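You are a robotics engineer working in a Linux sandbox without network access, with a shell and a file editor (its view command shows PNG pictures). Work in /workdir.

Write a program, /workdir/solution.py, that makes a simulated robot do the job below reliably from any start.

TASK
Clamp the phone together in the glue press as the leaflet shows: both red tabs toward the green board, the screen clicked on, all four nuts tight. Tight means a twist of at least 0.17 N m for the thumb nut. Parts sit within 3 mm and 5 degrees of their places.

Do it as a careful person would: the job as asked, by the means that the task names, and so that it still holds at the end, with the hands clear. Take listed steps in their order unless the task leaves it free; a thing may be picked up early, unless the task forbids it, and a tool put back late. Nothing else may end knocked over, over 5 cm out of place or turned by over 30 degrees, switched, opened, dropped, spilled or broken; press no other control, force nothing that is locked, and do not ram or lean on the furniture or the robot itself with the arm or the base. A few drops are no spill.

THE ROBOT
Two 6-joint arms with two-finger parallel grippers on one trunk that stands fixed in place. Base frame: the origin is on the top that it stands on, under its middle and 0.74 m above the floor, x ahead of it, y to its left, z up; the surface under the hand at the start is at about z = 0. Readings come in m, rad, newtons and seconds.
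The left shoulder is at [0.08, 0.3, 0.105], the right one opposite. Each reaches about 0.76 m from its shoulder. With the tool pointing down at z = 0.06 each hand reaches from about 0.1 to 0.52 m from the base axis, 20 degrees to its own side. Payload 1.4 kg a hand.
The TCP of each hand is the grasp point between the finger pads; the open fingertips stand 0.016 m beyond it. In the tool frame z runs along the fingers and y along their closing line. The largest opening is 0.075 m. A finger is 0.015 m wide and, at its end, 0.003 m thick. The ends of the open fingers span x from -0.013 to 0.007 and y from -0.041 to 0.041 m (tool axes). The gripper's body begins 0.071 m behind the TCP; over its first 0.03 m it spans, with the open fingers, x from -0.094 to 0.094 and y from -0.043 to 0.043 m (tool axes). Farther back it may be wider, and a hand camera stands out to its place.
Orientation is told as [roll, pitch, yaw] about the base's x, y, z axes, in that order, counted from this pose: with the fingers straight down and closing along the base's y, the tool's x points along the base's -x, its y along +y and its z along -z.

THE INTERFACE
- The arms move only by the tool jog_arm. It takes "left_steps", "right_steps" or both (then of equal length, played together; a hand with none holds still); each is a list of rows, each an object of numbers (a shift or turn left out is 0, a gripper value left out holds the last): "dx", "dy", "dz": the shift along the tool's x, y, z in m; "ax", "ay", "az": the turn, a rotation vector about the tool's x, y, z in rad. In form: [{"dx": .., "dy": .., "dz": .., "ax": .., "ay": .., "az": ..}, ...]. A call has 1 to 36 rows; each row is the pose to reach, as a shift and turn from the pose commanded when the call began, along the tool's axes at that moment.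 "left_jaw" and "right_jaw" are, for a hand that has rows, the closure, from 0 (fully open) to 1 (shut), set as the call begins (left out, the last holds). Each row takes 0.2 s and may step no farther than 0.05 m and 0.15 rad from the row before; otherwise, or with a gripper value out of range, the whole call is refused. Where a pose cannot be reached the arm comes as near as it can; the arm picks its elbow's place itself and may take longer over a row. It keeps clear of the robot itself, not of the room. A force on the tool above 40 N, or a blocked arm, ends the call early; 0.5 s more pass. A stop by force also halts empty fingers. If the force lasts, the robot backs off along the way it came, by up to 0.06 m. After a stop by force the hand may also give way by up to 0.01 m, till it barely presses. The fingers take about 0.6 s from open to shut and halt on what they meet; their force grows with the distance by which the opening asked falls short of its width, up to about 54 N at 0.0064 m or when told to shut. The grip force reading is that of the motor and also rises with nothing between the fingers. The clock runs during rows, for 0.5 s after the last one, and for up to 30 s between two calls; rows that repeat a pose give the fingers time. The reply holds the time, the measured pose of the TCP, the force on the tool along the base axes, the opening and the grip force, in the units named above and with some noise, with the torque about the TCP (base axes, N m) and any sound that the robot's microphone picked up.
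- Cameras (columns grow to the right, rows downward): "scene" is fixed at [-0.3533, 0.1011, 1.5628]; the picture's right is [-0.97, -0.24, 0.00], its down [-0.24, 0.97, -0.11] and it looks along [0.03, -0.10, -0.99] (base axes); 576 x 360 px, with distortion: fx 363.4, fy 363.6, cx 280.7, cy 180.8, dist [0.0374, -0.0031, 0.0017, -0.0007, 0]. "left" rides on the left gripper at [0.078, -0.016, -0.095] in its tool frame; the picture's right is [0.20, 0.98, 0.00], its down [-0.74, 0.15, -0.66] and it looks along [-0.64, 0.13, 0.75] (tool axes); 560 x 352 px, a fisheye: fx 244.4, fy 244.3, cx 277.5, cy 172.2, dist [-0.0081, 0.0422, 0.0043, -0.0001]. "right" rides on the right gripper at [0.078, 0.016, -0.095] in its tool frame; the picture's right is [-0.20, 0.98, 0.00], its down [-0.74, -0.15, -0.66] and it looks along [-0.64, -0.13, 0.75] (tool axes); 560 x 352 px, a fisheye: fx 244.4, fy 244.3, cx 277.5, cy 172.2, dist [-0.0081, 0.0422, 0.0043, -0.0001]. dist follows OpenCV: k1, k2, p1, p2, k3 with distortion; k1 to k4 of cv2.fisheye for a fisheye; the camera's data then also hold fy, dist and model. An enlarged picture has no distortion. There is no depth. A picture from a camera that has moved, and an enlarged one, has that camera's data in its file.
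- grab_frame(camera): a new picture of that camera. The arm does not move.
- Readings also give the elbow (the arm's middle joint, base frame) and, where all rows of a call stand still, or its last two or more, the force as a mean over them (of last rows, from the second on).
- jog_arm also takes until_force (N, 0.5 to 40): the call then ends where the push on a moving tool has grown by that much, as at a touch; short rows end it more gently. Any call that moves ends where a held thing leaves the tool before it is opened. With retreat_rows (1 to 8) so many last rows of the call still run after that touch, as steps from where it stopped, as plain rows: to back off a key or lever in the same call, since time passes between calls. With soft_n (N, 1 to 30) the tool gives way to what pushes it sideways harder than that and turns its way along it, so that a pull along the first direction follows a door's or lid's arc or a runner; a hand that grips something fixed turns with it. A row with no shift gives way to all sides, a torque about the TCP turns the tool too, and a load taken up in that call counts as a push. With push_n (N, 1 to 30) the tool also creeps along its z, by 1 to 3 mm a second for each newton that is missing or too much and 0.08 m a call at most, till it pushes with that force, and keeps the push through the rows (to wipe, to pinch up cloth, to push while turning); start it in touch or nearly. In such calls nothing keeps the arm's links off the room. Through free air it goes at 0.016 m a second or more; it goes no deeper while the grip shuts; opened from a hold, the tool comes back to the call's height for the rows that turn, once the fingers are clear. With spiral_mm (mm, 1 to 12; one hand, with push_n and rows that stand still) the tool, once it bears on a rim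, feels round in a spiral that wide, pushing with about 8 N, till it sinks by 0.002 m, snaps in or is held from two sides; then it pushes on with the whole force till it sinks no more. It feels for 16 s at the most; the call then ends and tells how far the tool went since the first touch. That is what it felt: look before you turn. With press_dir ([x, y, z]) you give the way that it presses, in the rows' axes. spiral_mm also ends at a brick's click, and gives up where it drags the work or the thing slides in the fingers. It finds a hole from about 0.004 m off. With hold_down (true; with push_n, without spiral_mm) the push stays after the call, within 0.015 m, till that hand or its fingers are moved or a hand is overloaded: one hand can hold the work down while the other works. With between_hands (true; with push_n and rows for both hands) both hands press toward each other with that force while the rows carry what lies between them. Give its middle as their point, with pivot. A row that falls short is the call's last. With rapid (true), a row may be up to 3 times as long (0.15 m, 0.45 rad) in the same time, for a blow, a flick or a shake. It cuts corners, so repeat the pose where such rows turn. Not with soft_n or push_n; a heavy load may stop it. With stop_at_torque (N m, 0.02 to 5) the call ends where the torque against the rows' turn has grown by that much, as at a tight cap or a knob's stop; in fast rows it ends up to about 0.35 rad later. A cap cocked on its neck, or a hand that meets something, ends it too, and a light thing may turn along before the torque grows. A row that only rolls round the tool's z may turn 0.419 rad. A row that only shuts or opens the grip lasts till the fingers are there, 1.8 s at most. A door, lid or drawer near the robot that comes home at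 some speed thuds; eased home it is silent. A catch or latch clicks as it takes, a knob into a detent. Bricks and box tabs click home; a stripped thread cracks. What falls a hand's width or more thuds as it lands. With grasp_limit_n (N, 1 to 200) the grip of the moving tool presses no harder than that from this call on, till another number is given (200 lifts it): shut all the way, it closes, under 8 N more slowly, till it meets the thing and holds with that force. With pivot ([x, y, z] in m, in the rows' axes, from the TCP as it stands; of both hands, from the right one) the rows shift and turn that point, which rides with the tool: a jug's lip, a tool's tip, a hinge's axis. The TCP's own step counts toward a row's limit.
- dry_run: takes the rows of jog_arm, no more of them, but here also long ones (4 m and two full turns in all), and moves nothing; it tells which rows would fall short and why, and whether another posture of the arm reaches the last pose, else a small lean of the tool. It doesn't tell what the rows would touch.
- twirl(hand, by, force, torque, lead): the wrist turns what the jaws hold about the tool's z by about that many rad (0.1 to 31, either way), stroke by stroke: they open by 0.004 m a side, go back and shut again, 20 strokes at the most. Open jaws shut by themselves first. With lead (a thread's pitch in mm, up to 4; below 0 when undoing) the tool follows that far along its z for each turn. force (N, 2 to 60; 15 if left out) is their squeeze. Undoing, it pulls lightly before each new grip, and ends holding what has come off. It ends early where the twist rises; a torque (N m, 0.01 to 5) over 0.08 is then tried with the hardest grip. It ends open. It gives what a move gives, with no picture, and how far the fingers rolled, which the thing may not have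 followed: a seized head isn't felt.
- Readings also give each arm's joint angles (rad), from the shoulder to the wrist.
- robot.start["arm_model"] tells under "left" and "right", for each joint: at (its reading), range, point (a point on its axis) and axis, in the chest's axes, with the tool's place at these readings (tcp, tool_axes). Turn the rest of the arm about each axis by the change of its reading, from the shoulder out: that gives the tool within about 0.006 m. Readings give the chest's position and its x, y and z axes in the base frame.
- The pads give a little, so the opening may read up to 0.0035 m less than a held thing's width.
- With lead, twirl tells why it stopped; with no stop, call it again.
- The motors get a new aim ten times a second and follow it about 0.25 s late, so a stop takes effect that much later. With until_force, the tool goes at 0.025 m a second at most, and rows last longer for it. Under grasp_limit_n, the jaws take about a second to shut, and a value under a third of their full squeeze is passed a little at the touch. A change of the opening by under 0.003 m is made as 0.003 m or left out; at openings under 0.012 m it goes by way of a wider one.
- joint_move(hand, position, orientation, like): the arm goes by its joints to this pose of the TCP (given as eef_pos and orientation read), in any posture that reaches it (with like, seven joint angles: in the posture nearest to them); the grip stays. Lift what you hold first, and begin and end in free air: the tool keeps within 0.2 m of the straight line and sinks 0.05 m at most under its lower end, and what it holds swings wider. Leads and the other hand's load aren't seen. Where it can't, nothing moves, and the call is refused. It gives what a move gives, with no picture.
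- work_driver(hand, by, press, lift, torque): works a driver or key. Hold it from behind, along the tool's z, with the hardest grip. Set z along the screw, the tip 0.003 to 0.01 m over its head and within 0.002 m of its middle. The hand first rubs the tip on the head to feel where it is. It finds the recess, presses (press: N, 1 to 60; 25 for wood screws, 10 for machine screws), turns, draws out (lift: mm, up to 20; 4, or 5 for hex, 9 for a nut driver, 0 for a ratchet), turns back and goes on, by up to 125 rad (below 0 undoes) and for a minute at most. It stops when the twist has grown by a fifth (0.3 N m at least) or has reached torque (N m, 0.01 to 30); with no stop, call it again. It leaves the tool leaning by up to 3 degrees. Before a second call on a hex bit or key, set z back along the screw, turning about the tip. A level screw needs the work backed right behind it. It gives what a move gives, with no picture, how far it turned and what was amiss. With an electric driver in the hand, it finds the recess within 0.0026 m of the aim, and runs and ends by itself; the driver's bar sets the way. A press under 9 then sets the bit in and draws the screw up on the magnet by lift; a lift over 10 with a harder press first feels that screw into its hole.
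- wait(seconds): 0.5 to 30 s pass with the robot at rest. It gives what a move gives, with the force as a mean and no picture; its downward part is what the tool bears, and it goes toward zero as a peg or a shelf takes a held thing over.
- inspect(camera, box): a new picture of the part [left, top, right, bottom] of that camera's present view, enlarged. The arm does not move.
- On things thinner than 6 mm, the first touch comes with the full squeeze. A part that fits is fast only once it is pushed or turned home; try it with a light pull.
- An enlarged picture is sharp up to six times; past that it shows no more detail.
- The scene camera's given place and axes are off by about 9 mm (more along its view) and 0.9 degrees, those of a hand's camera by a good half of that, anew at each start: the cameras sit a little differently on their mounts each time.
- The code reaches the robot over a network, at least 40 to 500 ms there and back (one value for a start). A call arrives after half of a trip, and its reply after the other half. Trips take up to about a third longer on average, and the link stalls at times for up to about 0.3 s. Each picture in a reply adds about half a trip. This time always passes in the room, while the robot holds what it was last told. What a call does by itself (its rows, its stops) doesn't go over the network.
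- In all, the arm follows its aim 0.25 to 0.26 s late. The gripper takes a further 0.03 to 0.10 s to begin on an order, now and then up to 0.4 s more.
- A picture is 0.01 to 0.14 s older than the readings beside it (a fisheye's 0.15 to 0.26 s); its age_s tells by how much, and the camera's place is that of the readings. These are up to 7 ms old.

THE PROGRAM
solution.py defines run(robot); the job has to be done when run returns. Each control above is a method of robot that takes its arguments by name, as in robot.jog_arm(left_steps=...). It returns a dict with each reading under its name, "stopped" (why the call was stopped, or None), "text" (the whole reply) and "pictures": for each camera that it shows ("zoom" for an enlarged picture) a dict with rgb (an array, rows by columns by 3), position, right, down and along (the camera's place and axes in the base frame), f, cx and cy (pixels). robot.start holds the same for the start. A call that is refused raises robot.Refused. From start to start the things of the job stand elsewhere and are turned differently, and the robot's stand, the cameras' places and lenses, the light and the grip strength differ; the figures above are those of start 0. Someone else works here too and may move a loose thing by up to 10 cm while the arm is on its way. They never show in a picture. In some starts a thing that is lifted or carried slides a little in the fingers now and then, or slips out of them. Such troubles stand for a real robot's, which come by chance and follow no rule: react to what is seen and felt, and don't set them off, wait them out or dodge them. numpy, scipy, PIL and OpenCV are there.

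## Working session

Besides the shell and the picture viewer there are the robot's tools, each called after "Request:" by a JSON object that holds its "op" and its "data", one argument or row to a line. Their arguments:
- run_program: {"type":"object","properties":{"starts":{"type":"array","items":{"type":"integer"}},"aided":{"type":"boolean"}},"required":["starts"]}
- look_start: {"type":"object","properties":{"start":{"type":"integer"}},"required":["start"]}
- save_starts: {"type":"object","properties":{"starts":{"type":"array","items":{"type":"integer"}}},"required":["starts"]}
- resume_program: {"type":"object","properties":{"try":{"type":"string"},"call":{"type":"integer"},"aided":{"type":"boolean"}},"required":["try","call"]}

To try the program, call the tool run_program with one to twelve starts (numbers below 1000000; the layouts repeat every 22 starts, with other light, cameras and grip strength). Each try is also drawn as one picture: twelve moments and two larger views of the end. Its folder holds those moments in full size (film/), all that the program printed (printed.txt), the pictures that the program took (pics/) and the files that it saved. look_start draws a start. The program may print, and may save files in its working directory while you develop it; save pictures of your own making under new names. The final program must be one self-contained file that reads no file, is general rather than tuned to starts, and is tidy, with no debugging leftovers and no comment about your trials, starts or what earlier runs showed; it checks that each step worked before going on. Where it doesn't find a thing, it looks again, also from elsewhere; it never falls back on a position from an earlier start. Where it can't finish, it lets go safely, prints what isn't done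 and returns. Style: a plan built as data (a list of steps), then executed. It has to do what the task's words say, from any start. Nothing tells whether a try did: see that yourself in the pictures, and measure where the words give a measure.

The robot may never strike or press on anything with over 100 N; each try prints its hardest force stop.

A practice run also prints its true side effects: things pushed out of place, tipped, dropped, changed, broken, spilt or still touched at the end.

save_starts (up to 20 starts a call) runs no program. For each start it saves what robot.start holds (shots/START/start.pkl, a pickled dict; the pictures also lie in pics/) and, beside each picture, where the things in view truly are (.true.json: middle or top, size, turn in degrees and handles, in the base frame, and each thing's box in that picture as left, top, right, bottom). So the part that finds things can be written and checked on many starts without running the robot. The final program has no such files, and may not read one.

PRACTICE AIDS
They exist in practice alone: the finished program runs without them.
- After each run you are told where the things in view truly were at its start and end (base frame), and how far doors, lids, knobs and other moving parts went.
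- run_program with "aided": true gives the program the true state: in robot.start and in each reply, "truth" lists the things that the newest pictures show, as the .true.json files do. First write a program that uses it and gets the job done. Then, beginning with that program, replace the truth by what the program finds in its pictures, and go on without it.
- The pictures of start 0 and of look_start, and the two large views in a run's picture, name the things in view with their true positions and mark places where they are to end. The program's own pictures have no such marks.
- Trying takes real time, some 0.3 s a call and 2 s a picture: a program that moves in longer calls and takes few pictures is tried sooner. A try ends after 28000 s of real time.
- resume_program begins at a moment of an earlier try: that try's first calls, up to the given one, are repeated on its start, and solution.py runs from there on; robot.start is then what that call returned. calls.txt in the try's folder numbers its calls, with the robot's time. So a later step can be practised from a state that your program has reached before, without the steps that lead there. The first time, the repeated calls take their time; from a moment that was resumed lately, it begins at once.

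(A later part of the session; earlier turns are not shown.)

```bash
cd /workdir && cat dev/p5_bench.py
```

```text
# ---------------------------------------------------------------- the bench: what lies where

CRUISE, CELL = 0.082, 0.003
TRUNK = Model([prism(circle(80, -30, sides=12), 0, 600, "black"), prism(circle(110, -30, sides=12), 0, 50, "black"),
               *(prism(circle(130, 60, y, sides=12), 0, 130, "black") for y in (300, -300))], 8.0)
WALL = Model([prism(rectangle(3000, 200, y=200), 0, 900, "grey", "none")])


class Thing:
    """A part and its pose, with the merit of the picture that gave it. Once in its place, it is done."""

    def __init__(self, kind, pose, merit=0.0):
        self.kind, self.pose, self.merit, self.done = kind, pose, merit, False

    def clearance(self, model, pose):
        return clearance(model, pose, self.kind.model, self.pose)

    def covers(self, point, margin):
        """Whether the point lies over or under its patch of colour."""
        point, patch = carry(inverse(self.pose), point)[:2], self.kind.patch[:, :2]
        return np.all((point > patch.min(0) - margin) & (point < patch.max(0) + margin))

    def rivals(self, other):
        """Whether the two claim the same patch of colour, or the same room."""
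        for first, second in ((self, other), (other, self)):
            if first.kind.colours[0] == second.kind.colours[0] and first.covers(carry(second.pose, second.kind.spot), 0.006):
                return True
        return self.kind is other.kind and self.clearance(other.kind.model, other.pose) < -3 * MM


class Bench:
    """Both arms, and what is known about the things on the table."""

    def __init__(self, robot):
        self.robot = robot
        self.arms = [Arm(robot, hand) for hand in HANDS]
        self.press, self.leaflet, self.things = None, None, []
        self.cells = table_grid(CELL)
        self.bare, self.watched = np.zeros(len(self.cells), bool), np.zeros(len(self.cells), bool)

    def scene(self, *left_out):
        """All that is known to be on the table or in a hand, as (model, pose) pairs."""
        for arm in self.arms:
            if arm.load:
                arm.load.pose = arm.tool() @ arm.grip
        return [(thing.kind.model, thing.pose) for thing in (self.press, self.leaflet, *self.things)
                if thing not in left_out]

    def loose(self, kind=None):
        held = [arm.load for arm in self.arms]
        return [thing for thing in self.things if not thing.done and thing not in held and kind in (None, thing.kind)]

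    # Getting about

    def room(self, arm, joints):
        """How far the hand and its load keep from the tall things and from the arm's own upper part."""
        tall = [(TRUNK, np.eye(4)), (LEAFLET.model, self.leaflet.pose), (WALL, self.leaflet.pose)]
        tall += [other.body()[0] for other in self.arms if other is not arm and other.parked]
        body = arm.body(joints)
        shoulder, elbow = arm.upper_arm(joints)
        points = carry(body[0][1], body[0][0].shell) - shoulder
        along = np.clip(points @ (elbow - shoulder) / norm(elbow - shoulder) ** 2, 0, 1)
        own = norm(points - along[:, None] * (elbow - shoulder)).min() - 0.03
        return min(own, *(clearance(*part, *other) for part in body for other in tall))

    def aloft(self, arm, joints, height=CRUISE):
        """The joint angles that lift the hand straight up until all of it is at that height."""
        for _ in range(3):
            lack = height - min(carry(pose, model.corners)[:, 2].min() for model, pose in arm.body(joints))
            if lack < MM:
                break
            joints = arm.nearest(raised(arm.tool(joints), lack), joints)
        return joints

    def route(self, arm, goal):
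        """Joint angles that lead up, across and down to the goal, clear of the tall things."""
        first, last = self.aloft(arm, arm.joints), self.aloft(arm, goal)
        wanted = min(0.02, self.room(arm, first) - 2 * MM, self.room(arm, last) - 2 * MM)

        def moved(joints, radius):
            tool = arm.tool(joints)
            outward = np.r_[tool[:2, 3] - arm.points[0, :2], 0]
            return arm.nearest(frame(unit(outward) * radius - outward) @ tool, joints)

        best = None
        for vias in ([], *([moved(first, radius), moved(last, radius)] for radius in (0.32, 0.24, 0.19))):
            corners = [first, *vias, last]
            across = [self.aloft(arm, joints) for a, b in zip(corners, corners[1:]) for joints in between(arm, a, b)]
            room = min(self.room(arm, joints) for joints in across)
            if best is None or room > best[0]:
                best = room, across
            if room >= wanted:
                break
        if norm(gap(arm.tool(goal), arm.tool()) * [1, 1, 0, 0.05, 0.05, 0.05]) < 0.008:
            return between(arm, arm.joints, goal, 0.02)
        return straight(arm, arm.joints, first) + best[1] + straight(arm, last, goal)

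    def travel(self, arm, goal, **options):
        """Takes the hand to these joint angles, with the other arm out of the way."""
        for other in self.arms:
            if other is not arm:
                self.park(other)
        self.drive(arm, goal, **options)

    def drive(self, arm, goal, **options):
        arm.parked = False
        for _ in range(2):
            path = [arm.joints] + self.route(arm, goal)
            arrived = arm.play([arm.lead(b, a) for a, b in zip(path, path[1:])] + [arm.lead(goal, path[-2])] * 3, **options)
            self.check_load(arm)
            if arrived and norm(gap(arm.tool(goal), arm.tool()) * LEVER) < 0.012:
                return
            arm.forget_command()
        raise Trouble(f"the {arm.hand} arm did not get through")

    def check_load(self, arm):
        if arm.load and not -5 * MM < arm.opening - arm.load.kind.width < 4 * MM:
            arm.load.pose, arm.load.merit = flat(*(arm.tool() @ arm.grip)[:2, 3]), 0.0
            name, arm.load = arm.load.kind.name, None
            raise Trouble(f"the {name} is not in the fingers")

    def park(self, arm):
        """Draws the arm in and swings it outward as far as there is room."""
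        if not arm.parked:
            poses = [np.array([swing * arm.side * arm.axes[0, 2], -0.2, 1.9, 1.35, np.pi / 2, 0])
                     for swing in (-0.4, -0.2, 0, 0.2, 0.4, 0.6, 0.8, 1.0)]
            free = list(itertools.takewhile(lambda joints: self.room(arm, joints) > 0.03, poses))
            self.drive(arm, (free or poses[:1])[-1], **arm.jaw(WIDEST))
            arm.parked = True

    def viewpoints(self, arm, point, distances=(0.24,), margin=0.03):
        """Joint angles from which the hand's camera sees the point, clear of the fingers."""
        camera = inverse(arm.fingers)
        sight = camera[:3, :3] @ [0, -np.sin(0.3), np.cos(0.3)]
        for distance, turn, lean, roll in itertools.product(distances, (0, 0.7, -0.7, 1.4, -1.4), (0.1, 0.35, 0.6),
                                                            (0, 0.3, -0.3)):
            axes = (rotation((0, 0, arm.azimuth(point))) @ rotation((roll, -lean, 0)) @ rotation((0, 0, turn)) @ DOWN)
            pose = frame(point - axes @ (camera[:3, 3] + distance * sight), axes)
            joints = arm.solve(pose) if (axes @ sight)[2] < -0.6 else None
            if joints is not None and self.aloft(arm, joints) is joints and self.room(arm, joints) > margin:
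                yield joints

    # Getting to know the press and the arms

    def find_press(self):
        """Finds the press in the scene camera. Till the leaflet is measured, the hands shun the space behind it."""
        picture = self.robot.start["pictures"]["scene"]
        camera, balance = camera_pose(picture), colour_balance(picture)
        whole = View(picture, camera, balance)
        fits = detect(whole, PRESS, (), 0)
        for y in (0.0, 0.2, -0.2):
            if not fits:
                pixels = whole.project(np.array([[x, y + side, 0] for x in (0.05, 0.5) for side in (0.2, -0.2)]))
                box = np.clip(np.r_[pixels.min(0), pixels.max(0)], 0, np.tile(whole.size, 2))
                picture = self.robot.inspect(camera="scene", box=[int(edge) for edge in box])["pictures"]["zoom"]
                fits = detect(View(picture, camera, balance), PRESS, (), 0)
        if not fits:
            raise Trouble("the press is not to be seen")
        pose, yaw = fits[0].pose, yaw_of(fits[0].pose)
        self.press = Thing(PRESS, flat(*pose[:2, 3], 0, yaw if np.sin(yaw) < 0 else yaw + np.pi))
        self.leaflet = Thing(LEAFLET, self.press.pose @ flat(y=0.34))

    def sight_press(self, arm, view, shift=2 * MM, turn=0.012):
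        """Fits the press in a hand's picture and learns from it. Returns its pose as this picture shows it."""
        fit = refit(view, PRESS, self.press.pose, self.scene(self.press), shift, turn)
        if fit is None:
            return None
        relative = inverse(view.pose) @ fit.pose
        arm.learn(fit.pose, fit.information, self.press.pose)
        view.pose = arm.camera()
        say('  press', round(fit.support, 2), fit.count, mm(gap(fit.pose, self.press.pose)), 'f', round(view.f))
        return view.pose @ relative

    def calibrate(self, arm):
        """Looks at the press from several sides, to learn the arm's errors and where its fingers are."""
        views, visited = [], []
        for _ in range(10):
            choices = list(self.viewpoints(arm, self.press.pose[:3, 3], (0.22, 0.28), 0.04 if arm.sightings else 0.07))
            if not visited:
                goal = min(choices, key=lambda joints: norm(joints - arm.joints))
            else:
                goal = max(choices, key=lambda joints: norm((np.array(visited) - joints) * [1, 2, 2, 2, 2, 0.6]).min()
                           - 0.1 * np.abs(joints - arm.joints).max())
            self.travel(arm, goal)
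            visited.append(goal)
            view = arm.look()
            views.append((arm.joints, view))
            if len(arm.sightings) < 2 or self.sight_press(arm, view, 5 * MM, 0.03) is None:
                for fit in detect(view, PRESS, (), 0)[:1]:
                    fit = refit(view, PRESS, fit.pose, (), 0.01, 0.05) or fit
                    turned = abs(wrapped(yaw_of(fit.pose) - yaw_of(self.press.pose))) > np.pi / 2
                    arm.learn(fit.pose @ flat(yaw=np.pi * turned), fit.information, self.press.pose)
            if len(arm.sightings) >= 7:
                break
        else:
            raise Trouble(f"the {arm.hand} camera does not find the press")
        first = not any(other.calibrated for other in self.arms)
        arm.find_fingers([view for _, view in views])
        arm.relearn(self.press.pose)
        if first:
            self.anchor(arm)
        for joints, view in views:
            view.pose, view.riders = arm.camera(joints), [(hand_model(round(arm.opening / MM)), arm.fingers)]
        if first:
            self.find_leaflet([view for _, view in views])
        arm.calibrated = True
        say(arm.hand, 'errors', arm.errors.round(3), 'fingers', mm(gap(arm.true_mount @ arm.fingers, np.eye(4))), 'res', np.std([mm(gap(self.press.pose, arm.camera(q) @ r)) for q, r, w in arm.sightings], 0).round(2))
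        self.notice(*(view for _, view in views))

    def anchor(self, arm):
        """Moves the press, and what was placed by it, to where this arm has found it."""
        shift = inverse(flat(*arm.base[:2, 3], 0, yaw_of(arm.base)))
        for thing in (self.press, self.leaflet):
            thing.pose = shift @ thing.pose
        arm.relearn(self.press.pose)

    def find_leaflet(self, views):
        spread = [0.04, 0.04, 0.002, 0.003, 0.003, 0.06]
        fits = [fit_pose(views, LEAFLET.model, self.leaflet.pose @ flat(x, y), spread, (), (24, 14, 8, 4, 2))
                for x in (-0.08, -0.04, 0, 0.04, 0.08) for y in (-0.05, -0.025, 0, 0.025)]
        best = max(fits, key=lambda fit: fit.count)
        say('leaflet', best.count, round(best.support, 2), mm(gap(inverse(self.press.pose) @ best.pose, np.eye(4))))
        if best.support > 0.45:
            self.leaflet.pose = best.pose

    # Finding the parts

    def notice(self, *views):
        """Brings the loose things, and the map of bare table, up to date with these whole pictures."""
        loose = self.loose()
        settled = [thing for thing in self.things if thing not in loose]
        claims, sure = [], list(settled)
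        for thing in loose:
            plain = [view for view in views if plainly_shows(view, thing.kind, thing.pose, self.scene(thing))]
            fits = filter(None, [refit(view, thing.kind, thing.pose, self.scene(thing), 4 * MM, 0.05) for view in plain])
            best = max(fits, key=lambda fit: fit.merit, default=None)
            if best and (best.merit > 0.5 * thing.merit or not alike(thing.kind, best.pose, thing.pose, 0.008, 0.15)):
                thing.pose, thing.merit = best.pose, best.merit
            if best or not plain:
                claims.append(thing)
            if best and best.support > 0.85 and best.merit > 25:
                sure.append(thing)
        for view in views:
            self.map_table(view)
            for kind in STOCK:
                if sum(thing.kind is kind for thing in sure) < STOCK[kind]:
                    fits = detect(view, kind, self.scene(*loose), skip=functools.partial(self.explained, sure, kind))
                    claims += [Thing(kind, fit.pose, fit.merit) for fit in fits]
        self.things = settled
        for claim in sorted(claims, key=lambda thing: -thing.merit * (1.3 if thing in loose else 1)):
            if (sum(thing.kind is claim.kind for thing in self.things) < STOCK[claim.kind]
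                    and (claim in loose or claim.merit > 8) and not any(map(claim.rivals, self.things))):
                self.things.append(claim)
        say('things', *('\n     %-14s %s merit %.0f%s' % (t.kind.name, mm(gap(t.pose, np.eye(4))).round(), t.merit, '' if t in loose else ' NEW') for t in self.loose() if t not in loose), 'GONE', [t.kind.name for t in loose if t not in self.things])

    def explained(self, sure, kind, point):
        """Whether the kind's colour at this point belongs to the leaflet's print or to one of the sure things."""
        x, y, _ = carry(inverse(self.leaflet.pose), point)
        return (y > LEAFLET.model.low[1] + 0.005 and (abs(x) < 0.25 or y > 0.05)
                or any(thing.kind.colours[0] == kind.colours[0] and thing.covers(point, 0.012) for thing in sure))

    def map_table(self, view):
        pixels = view.project(self.cells)
        index = np.flatnonzero(view.shows(pixels) & (unit(view.pose[:3, 3] - self.cells)[:, 2] > 0.6))
        for part in np.array_split(index, len(index) // 20000 + 1) if len(index) else ():
            bare = sample(view.shade("table"), pixels[None, part])[0] > 0.5
            self.bare[part[bare]] = self.watched[part[bare]] = True

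    def search(self, kind):
        """Looks over the table, at the least watched places first, until a loose thing of this kind shows."""
        for _ in range(12):
            if self.loose(kind):
                return
            spots = [np.array([x, y, 0]) for x in (0.1, 0.27, 0.44) for y in np.linspace(-0.42, 0.42, 7)]
            near = [norm(self.cells - spot) < 0.1 for spot in spots]
            if min(self.watched[cells].mean() for cells in near) > 0.9:
                self.watched[:] = False
            lack = [1 - self.watched[cells].mean() - 0.8 * norm(spot - self.press.pose[:3, 3]) for spot, cells in zip(spots, near)]
            best = int(np.argmax(lack))
            self.watched |= near[best]
            self.look_at(spots[best])
        raise Trouble(f"no {kind.name} is to be seen")

    def look_at(self, point):
        """Takes a whole picture of the table around the point, from as straight above as may be."""
        for arm in sorted(self.arms, key=lambda arm: norm(point - arm.points[0]) + 0.1 * arm.parked):
            choices = list(self.viewpoints(arm, point))
            if choices:
                self.travel(arm, min(choices, key=lambda joints: norm(arm.camera(joints)[:2, 3] - point[:2])
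                                     + 0.03 * norm(joints - arm.joints) + 0.04 * random.random()), **arm.jaw(WIDEST))
                return self.notice(arm.look())


def between(arm, start, end, stride=0.04):
    """Joint angles on the direct way from start to end, a row apart; without the start."""
    step = gap(arm.tool(end), arm.tool(start))
    turn = max(np.abs(end - start).max(), norm(step[3:]))
    count = int(max(norm(step[:3]) / stride, abs(end - start)[0] / 0.11, turn / 0.13)) + 1
    return [start + (end - start) * (k + 1) / count for k in range(count)]


def straight(arm, start, end):
    """Joint angles that keep the tool on the straight line from start to end; without the start."""
    if start is end:
        return []
    origin, step, path = arm.tool(start), gap(arm.tool(end), arm.tool(start)), between(arm, start, end, 0.02)
    return [arm.nearest(nudged(origin, step * (k + 1) / len(path)), joints) for k, joints in enumerate(path)]
```

```bash
cd /workdir && cat dev/p6_grasp.py dev/p7_work.py
```

```text
# ---------------------------------------------------------------- choosing a grasp

RELEASE = 6 * MM
NEAR, SNUG = 6 * MM, 1.2 * MM


@functools.lru_cache(maxsize=None)
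def holds(kind):
    """Ways to hold a kind of thing, cheapest first: (cost, the tool's pose in the thing's frame, the grip).

    The grip is the thing's pose in the tool's frame once the fingers have squared it up.
    """
    spins = np.arange(16) * np.pi / 8 if kind.round_grip else (0, np.pi)
    slides = (0,) if kind.round_grip else (0, 0.006, -0.006, 0.013, -0.013)
    rolls = (0, 0.14, -0.14) if kind.width < 0.025 else (0,)
    found = []
    for spin, slide, pitch, roll in itertools.product(spins, slides, np.radians([0, 9, -9, 18, -18, 28, -28]), rolls):
        def tool(lean):
            axes = rotation((0, 0, spin)) @ rotation((lean, 0, 0)) @ rotation((0, pitch, 0)) @ DOWN
            height = kind.tips + 5 * MM * abs(np.sin(pitch)) + (kind.width / 2 + NEAR) * abs(np.sin(lean))
            return frame((slide, 0, height) - TIP * MM * axes[:, 2], axes)

        if clearance(hand_model(round(kind.width / MM) + 10), tool(roll), kind.model, np.eye(4)) > SNUG:
            found.append((2.5 * abs(pitch) + 50 * abs(slide) + 9 * abs(roll), tool(roll), inverse(tool(0))))
    return sorted(found, key=lambda hold: hold[0])


class Stance:
    """How one arm comes down to a pose of its tool: at what cost, and which loose things hinder it."""

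    def __init__(self, cost, hindrances, opening):
        self.cost, self.hindrances, self.opening = cost, hindrances, opening


class Grasp:
    """One way to take a thing and bring it to a goal."""

    def __init__(self, arm, thing, hold, grip, goal, take, put, cost):
        self.arm, self.thing, self.hold, self.grip, self.goal = arm, thing, hold, grip, goal
        self.opening, self.hindrances = take.opening, take.hindrances + put.hindrances
        self.cost = cost + take.cost + put.cost


class Planner:
    """Finds grasps that are within reach and keep the hand clear of everything else."""

    def __init__(self, bench):
        self.bench, self.failures = bench, []

    def stance(self, arm, tool, thing, openings, rise=0.035):
        """The best Stance for this pose of the tool with one of these openings, or None."""
        bench = self.bench
        joints = arm.solve(tool) if norm(tool[:2, 3] - arm.points[0, :2]) < 0.62 else None
        above = None if joints is None else arm.solve(raised(tool, rise), joints)
        if above is None:
            return None
        spare = min(np.min(np.minimum(q - arm.lowest, arm.highest - q)) for q in (joints, above))
        room = min(bench.room(arm, q) for q in (joints, above, bench.aloft(arm, above)))
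        if spare < 0.03 or room < 5 * MM:
            return None
        others = [other for other in (bench.press, *bench.things)
                  if other is not thing and norm(other.pose[:3, 3] - tool[:3, 3]) < other.kind.model.radius + 0.16]
        options = []
        for order, opening in enumerate(openings):
            hand = hand_model(round(opening / MM))
            gaps = [min(other.clearance(hand, raised(tool, lift)) for lift in (2.5 * MM, 0.012)) for other in others]
            close = [other for other, size in zip(others, gaps) if size < SNUG]
            if all(other in bench.loose() for other in close):
                cost = (0.4 * order + 10 * len(close) + 300 * max(0, NEAR - min(gaps, default=1)) + 4 * self.clutter(tool, opening)
                        + 8 * max(0, 0.15 - spare) + 60 * max(0, 0.025 - room))
                options.append(Stance(cost, close, opening))
        return min(options, key=lambda option: option.cost, default=None)

    def clutter(self, tool, opening):
        """The share of the ground under low fingertips that has not been seen bare."""
        if carry(tool, (0, 0, TIP * MM))[2] > 0.009:
            return 0.0
        tips = carry(tool, [(0, side * (opening / 2 + 2 * MM), TIP * MM) for side in (1, -1)])
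        under = [norm(self.bench.cells[:, :2] - tip[:2]) < 6 * MM for tip in tips]
        return max(1 - self.bench.bare[cells].mean() if cells.any() else 0 for cells in under)

    def taking(self, arm, thing, pose, hold):
        openings = [min(WIDEST, thing.kind.width + spare) for spare in (0.014, 0.007)]
        return self.stance(arm, pose @ hold, thing, openings)

    def putting(self, arm, thing, goal, grip):
        return self.stance(arm, goal @ inverse(grip), thing, [thing.kind.width + RELEASE])

    def handicap(self, arm, thing, hold):
        """What it costs to change arms, and to repeat a grasp that has failed."""
        repeats = sum(kind is thing.kind and hand is arm and norm(gap(thing.pose @ hold, tool) * LEVER) < 0.01
                      for kind, hand, tool in self.failures)
        return 0.4 * arm.parked + 1.5 * repeats

    def direct(self, thing, goals, suits=lambda arm, goal, grip: True):
        """The cheapest Grasp that brings the thing to one of the goals, or None."""
        best, puts = None, {}
        for (cost, hold, grip), arm in itertools.product(holds(thing.kind), self.bench.arms):
            cost += self.handicap(arm, thing, hold)
            if best and cost >= best.cost or not any(suits(arm, goal, grip) for goal in goals):
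                continue
            take = self.taking(arm, thing, thing.pose, hold)
            for goal in goals if take and not (best and cost + take.cost >= best.cost) else ():
                key = arm, (goal @ inverse(grip)).round(4).tobytes()
                if key not in puts:
                    puts[key] = suits(arm, goal, grip) and self.putting(arm, thing, goal, grip)
                grasp = puts[key] and Grasp(arm, thing, hold, grip, goal, take, puts[key], cost)
                if grasp and (best is None or grasp.cost < best.cost):
                    best = grasp
        return best

    def free_spots(self, thing):
        """Level poses for the thing on bare table, clear of all else, the nearest to the press first."""
        bench, model = self.bench, thing.kind.model
        covered = bench.cells[~bench.bare]
        covered = covered[model.distance(carry(inverse(thing.pose), covered + (0, 0, thing.pose[2, 3] + MM))) > 0.004]
        middle = (bench.press.pose[:3, 3] + (0.26, 0, 0)) / 2
        for point in sorted(table_grid(0.03), key=lambda point: norm(point - middle)):
            nearby = covered[norm(covered - point) < model.radius + 0.015]
            for yaw in np.arange(8 if thing.kind.symmetry else 1) * np.pi / 4 if point[0] > 0.08 else ():
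                pose = flat(*point, yaw)
                inside = model.distance(carry(inverse(pose), nearby + (0, 0, MM))) < 0.01 if len(nearby) else []
                if np.sum(inside) < 4 and all(clearance(model, pose, *other) > 0.014 for other in bench.scene(thing)):
                    yield pose

    def relay(self, thing, goals=(), suits=lambda arm, goal, grip: True):
        """A Grasp that sets the thing down on a free spot, from where it can be brought to one of the goals."""
        best, count = None, 0
        for spot in itertools.islice(self.free_spots(thing), 120):
            first = self.direct(thing, self.turns(thing.kind, spot))
            start, thing.pose = thing.pose, spot
            second = first and goals and self.direct(thing, goals, suits)
            thing.pose = start
            if first and (second or not goals):
                cost, count = first.cost + (second.cost if goals else 0), count + 1
                if best is None or cost < best[0]:
                    best = cost, first
                if count > 8 or cost < 2:
                    break

    @staticmethod
    def turns(kind, pose):
        """The poses in which the thing would sit the same."""
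        count = kind.symmetry or 16
        return [pose @ flat(yaw=2 * np.pi * k / count) for k in range(count)]


# ---------------------------------------------------------------- taking and putting

class Seat:
    """A part's place in the press (mm, degrees).

    It first meets its guides at gate above that place, and is let go at drop above it. A seat
    that is on another part follows that part.
    """

    def __init__(self, kind, x, y, z, yaw, gate, drop=0.0, on=None):
        self.kind, self.pose = kind, flat(x * MM, y * MM, z * MM, np.radians(yaw))
        self.gate, self.drop, self.on = gate * MM, drop * MM, on
        self.thing = None


class Worker:
    """Carries out the steps of the plan."""

    def __init__(self, robot):
        self.robot, self.bench = robot, Bench(robot)
        self.planner = Planner(self.bench)

    def get_ready(self):
        bench = self.bench
        bench.find_press()
        for arm in sorted(bench.arms, key=lambda arm: arm.side * bench.press.pose[1, 3]):
            bench.calibrate(arm)

    def place_of(self, seat):
        """The seat's pose in the frame of the press."""
        if seat.on is None:
            return seat.pose
        below = inverse(self.bench.press.pose) @ seat.on.thing.pose
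        return flat(*below[:2, 3], 0, yaw_of(below)) @ seat.pose

    def choose(self, seat):
        """The next grasp that serves the seat, and whether it leads straight there."""
        bench, planner = self.bench, self.planner
        bench.search(seat.kind)
        goal = raised(bench.press.pose @ self.place_of(seat), seat.drop)
        goals, suits = planner.turns(seat.kind, goal), self.can_twirl if seat.kind is NUT else lambda *_: True
        grasps = [grasp for thing in bench.loose(seat.kind) for grasp in [planner.direct(thing, goals, suits)] if grasp]
        grasp = min(grasps, key=lambda grasp: grasp.cost + 10 * len(self.lying_on(grasp.thing)), default=None)
        direct = grasp is not None
        for thing in bench.loose(seat.kind):
            grasp = grasp or planner.relay(thing, goals, suits)
        for _ in range(3):
            if grasp is None:
                break
            hindrances = self.lying_on(grasp.thing) + grasp.hindrances
            if direct:
                hindrances += [thing for thing in bench.loose() if thing is not grasp.thing
                               and min(thing.clearance(seat.kind.model, raised(goal, lift)) for lift in (0, 0.01)) < 3 * MM]
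            if not hindrances:
                return grasp, direct
            grasp, direct = planner.relay(hindrances[0]), False
        raise Trouble(f"there is no way to take the {seat.kind.name}")

    def lying_on(self, thing):
        """The loose things that would be lifted along with it."""
        model, top = thing.kind.model, carry(thing.pose, thing.kind.model.middle)[2]
        return [other for other in self.bench.loose() if carry(other.pose, other.kind.model.middle)[2] > top
                and other is not thing and min(other.clearance(model, raised(thing.pose, lift * MM)) for lift in (2, 4, 7)) < -0.5 * MM]

    @staticmethod
    def can_twirl(arm, goal, grip):
        return tilt_of(grip) < 0.02 and norm(goal[:2, 3] - arm.points[0, :2]) < 0.425

    def fetch(self, seat):
        """Ends with a thing for the seat in one hand, and returns the grasp. Clears the way as needed."""
        bench = self.bench
        grasp, direct = self.choose(seat)
        for _ in range(10):
            arm = grasp.arm
            say('plan', arm.hand, grasp.thing.kind.name, 'direct' if direct else 'relay to %s' % mm(gap(grasp.goal, np.eye(4))), 'cost %.2f' % grasp.cost, 'hold', mm(gap(grasp.hold, frame(axes=DOWN))), 'open', grasp.opening)
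            above = bench.aloft(arm, arm.solve(grasp.thing.pose @ grasp.hold))
            bench.travel(arm, above, **arm.jaw(WIDEST))
            view = arm.look()
            bench.notice(view)
            grasp, direct = self.choose(seat)
            if grasp.arm is arm and plainly_shows(view, grasp.thing.kind, grasp.thing.pose, bench.scene(grasp.thing)):
                self.take(grasp)
                if direct:
                    return grasp
                self.set_aside(grasp)
                grasp, direct = self.choose(seat)
        raise Trouble(f"the {seat.kind.name} could not be fetched")

    def take(self, grasp):
        """Looks closely at the thing from just above, comes down on it, and grips it."""
        bench, arm, thing, kind = self.bench, grasp.arm, grasp.thing, grasp.thing.kind
        self.planner.failures.append((kind, arm, thing.pose @ grasp.hold))
        lift = kind.model.high[2] - kind.tips + 0.009

        def aim(height):
            return arm.nearest(thing.pose @ raised(grasp.hold, height), arm.joints)

        bench.travel(arm, arm.nearest(thing.pose @ raised(grasp.hold, lift)), **arm.jaw(grasp.opening))
        view = arm.look(carry(thing.pose, kind.model.corners * 1.1 + np.sign(kind.model.corners) * 3 * MM))
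        fit = refit(view, kind, thing.pose, bench.scene(thing), 3 * MM, 0.04)
        if fit is None:
            thing.merit = 0.0
            raise Trouble(f"the {kind.name} is not where it was")
        say('  close', round(fit.support, 2), fit.count, round(fit.likeness, 2), mm(gap(fit.pose, thing.pose)), 'at', mm(gap(fit.pose, np.eye(4))), 'f', round(view.f))
        thing.pose = fit.pose
        arm.glide(aim(lift - 4 * MM))
        miss = arm.glide(aim(0), 4 * MM)
        say('  down', mm(miss), arm.reply[arm.hand + '_contact_force'])
        if norm(miss[:3]) > 0.8 * MM and not arm.reply["stopped"]:
            miss = arm.glide(aim(0))
            say('  down', mm(miss), arm.reply[arm.hand + '_contact_force'])
        if miss[2] < -2.5 * MM:
            raise Trouble(f"the fingers did not get down beside the {kind.name}")
        arm.shift_jaws(0, grasp_limit_n=kind.squeeze)
        arm.load, arm.grip = thing, squared(inverse(arm.tool()) @ thing.pose, grasp.grip)
        say('  grip', arm.opening, arm.reply[arm.hand + '_finger_force'], mm(gap(arm.grip, grasp.grip)))
        bench.check_load(arm)
        arm.glide(arm.nearest(raised(arm.tool(), 0.012), arm.joints), 4 * MM)
        bench.check_load(arm)
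        self.planner.failures.pop()

    def sight_load(self, arm, view):
        """Fits the held thing in a picture from its hand."""
        thing, tool = arm.load, arm.tool()
        turn = np.kron(np.eye(2), tool[:3, :3])
        for size, reaches in ((1, (14, 8, 4, 2)), (4, (40, 28, 18, 10, 5, 3, 2))):
            spread = np.array([1.2 * MM * size, 0.5 * MM, 1.2 * MM * size, 0.012, 0.03 * size, 0.012 if thing.kind.symmetry else 0.001])
            fit = fit_pose([view], thing.kind.model, tool @ arm.grip, turn @ np.diag(spread ** 2) @ turn.T,
                           self.bench.scene(thing), reaches)
            say('  load', round(fit.support, 2), fit.count, mm(gap(inverse(tool) @ fit.pose, arm.grip)))
            if fit.support > 0.65 and fit.count > 25:
                arm.grip = inverse(tool) @ fit.pose
                return
        raise Trouble(f"the {thing.kind.name} does not sit in the fingers as it should")

    def let_go(self, arm):
        thing, arm.load = arm.load, None
        thing.pose = arm.tool() @ arm.grip
        arm.shift_jaws(thing.kind.width + RELEASE)
        arm.glide(arm.nearest(raised(arm.tool(), thing.kind.model.high[2] - thing.kind.tips + 0.006), arm.joints), 6 * MM)
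        return thing

    def set_aside(self, grasp):
        arm = grasp.arm
        tool = grasp.goal @ inverse(arm.grip)
        self.bench.travel(arm, arm.nearest(raised(tool, 0.012)))
        arm.glide(arm.nearest(raised(tool, max(0.5 * MM, MM - grasp.thing.kind.tips)), arm.joints))
        self.let_go(arm).pose = grasp.goal

    def insert(self, grasp, seat):
        """Brings the held thing over its seat, lines it up by sight, and lowers it in."""
        bench, arm = self.bench, grasp.arm
        place = inverse(bench.press.pose) @ raised(grasp.goal, -seat.drop)
        hover, press = seat.gate + 0.008, bench.press.pose

        def aim(height):
            goal = press @ raised(place, height)
            return arm.nearest(goal @ inverse(arm.grip), None if height == hover else arm.joints)

        for _ in range(5):
            bench.travel(arm, aim(hover))
            around = np.vstack([carry(arm.tool() @ arm.grip, seat.kind.model.corners), carry(press, press_marks(place))])
            view = arm.look(around)
            press = bench.sight_press(arm, view)
            if press is None:
                press = bench.press.pose
                say('  NO PRESS')
            self.sight_load(arm, view)
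            say('  off', mm(gap(arm.tool(aim(hover)), arm.tool())))
            if norm(gap(arm.tool(aim(hover)), arm.tool()) * LEVER) > 5 * MM:
                continue
            arm.settle(aim(seat.gate + 4 * MM))
            say('  settled', mm(gap(press @ raised(place, seat.gate + 4 * MM), arm.tool() @ arm.grip)))
            for height in sorted({max(seat.gate - 4 * MM, seat.drop), seat.drop}, reverse=True):
                arm.glide(aim(height), 2 * MM)
                miss = gap(press @ raised(place, height), arm.tool() @ arm.grip)
                say('  lowered', round(height / MM, 1), mm(miss), arm.reply[arm.hand + '_contact_force'])
                bench.check_load(arm)
                if miss[2] < -2.2 * MM:
                    break
            else:
                return
        raise Trouble(f"the {seat.kind.name} does not go into its place")

    def check_seat(self, arm, seat, thing):
        """Looks whether the thing sits in its seat."""
        bench = self.bench
        bench.travel(arm, bench.aloft(arm, arm.joints), **arm.jaw(WIDEST))
        expected = bench.press.pose @ self.place_of(seat)
        thing.pose = min(self.planner.turns(seat.kind, expected), key=lambda pose: norm(gap(pose, thing.pose)))
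        view = arm.look(carry(bench.press.pose, PRESS.model.corners * [0.9, 0.9, 1]))
        press = bench.sight_press(arm, view)
        shift = np.eye(4) if press is None else press @ inverse(bench.press.pose)
        fit = refit(view, seat.kind, shift @ thing.pose, bench.scene(thing), 2 * MM, 0.04)
        if fit:
            miss = gap(inverse(bench.press.pose) @ inverse(shift) @ fit.pose, inverse(bench.press.pose) @ thing.pose)
            say('  seat', round(fit.support, 2), fit.count, round(fit.likeness, 2), mm(miss))
            thing.pose = inverse(shift) @ fit.pose
        if not fit or norm(miss[:2]) > 2.3 * MM or abs(miss[2]) > 2 * MM or norm(miss[3:]) > 0.06:
            raise Trouble(f"the {seat.kind.name} does not sit in its place")
        thing.done, seat.thing = True, thing

    def fit_part(self, seat):
        grasp = self.fetch(seat)
        self.insert(grasp, seat)
        self.check_seat(grasp.arm, seat, self.let_go(grasp.arm))


def squared(seen, planned):
    """The grip once the closing fingers have centred the thing and turned it to face them."""
    step = gap(seen, planned)
    return nudged(planned, step * [1, 0, 1, 0, 1, 0])


def press_marks(place):
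    """Points of the press around a place in it, that a picture of that place should take in."""
    points = np.array([(x, y, 0.02) for x in (-0.05, 0.05) for y in (-0.06, 0.06)])
    return points + [0.7, 0, 0] * place[:3, 3]


# ---------------------------------------------------------------- the plan

def make_seats():
    body = Seat(BODY, 0, 0, 19.9, 0, 18, 0.3)
    return [Seat(STOP, PIN_X, 0, 12, 90, 10.1), Seat(STOP, -PIN_X, 0, 12, -90, 10.1), body,
            Seat(BATTERY, -11, 0, 21.2, 0, 5, 2, on=body), Seat(SCREEN, 0, 0, 26.4, 0, 11.6, 2, on=body),
            Seat(PAD, 0, 0, 28.3, 0, 9.7, 0.3), Seat(PLATE, 0, 0, 36.1, 0, 2, 0.3),
            Seat(BAR, STUD_X, 0, 42.1, 90, 17), Seat(BAR, -STUD_X, 0, 42.1, 90, 17)]
```

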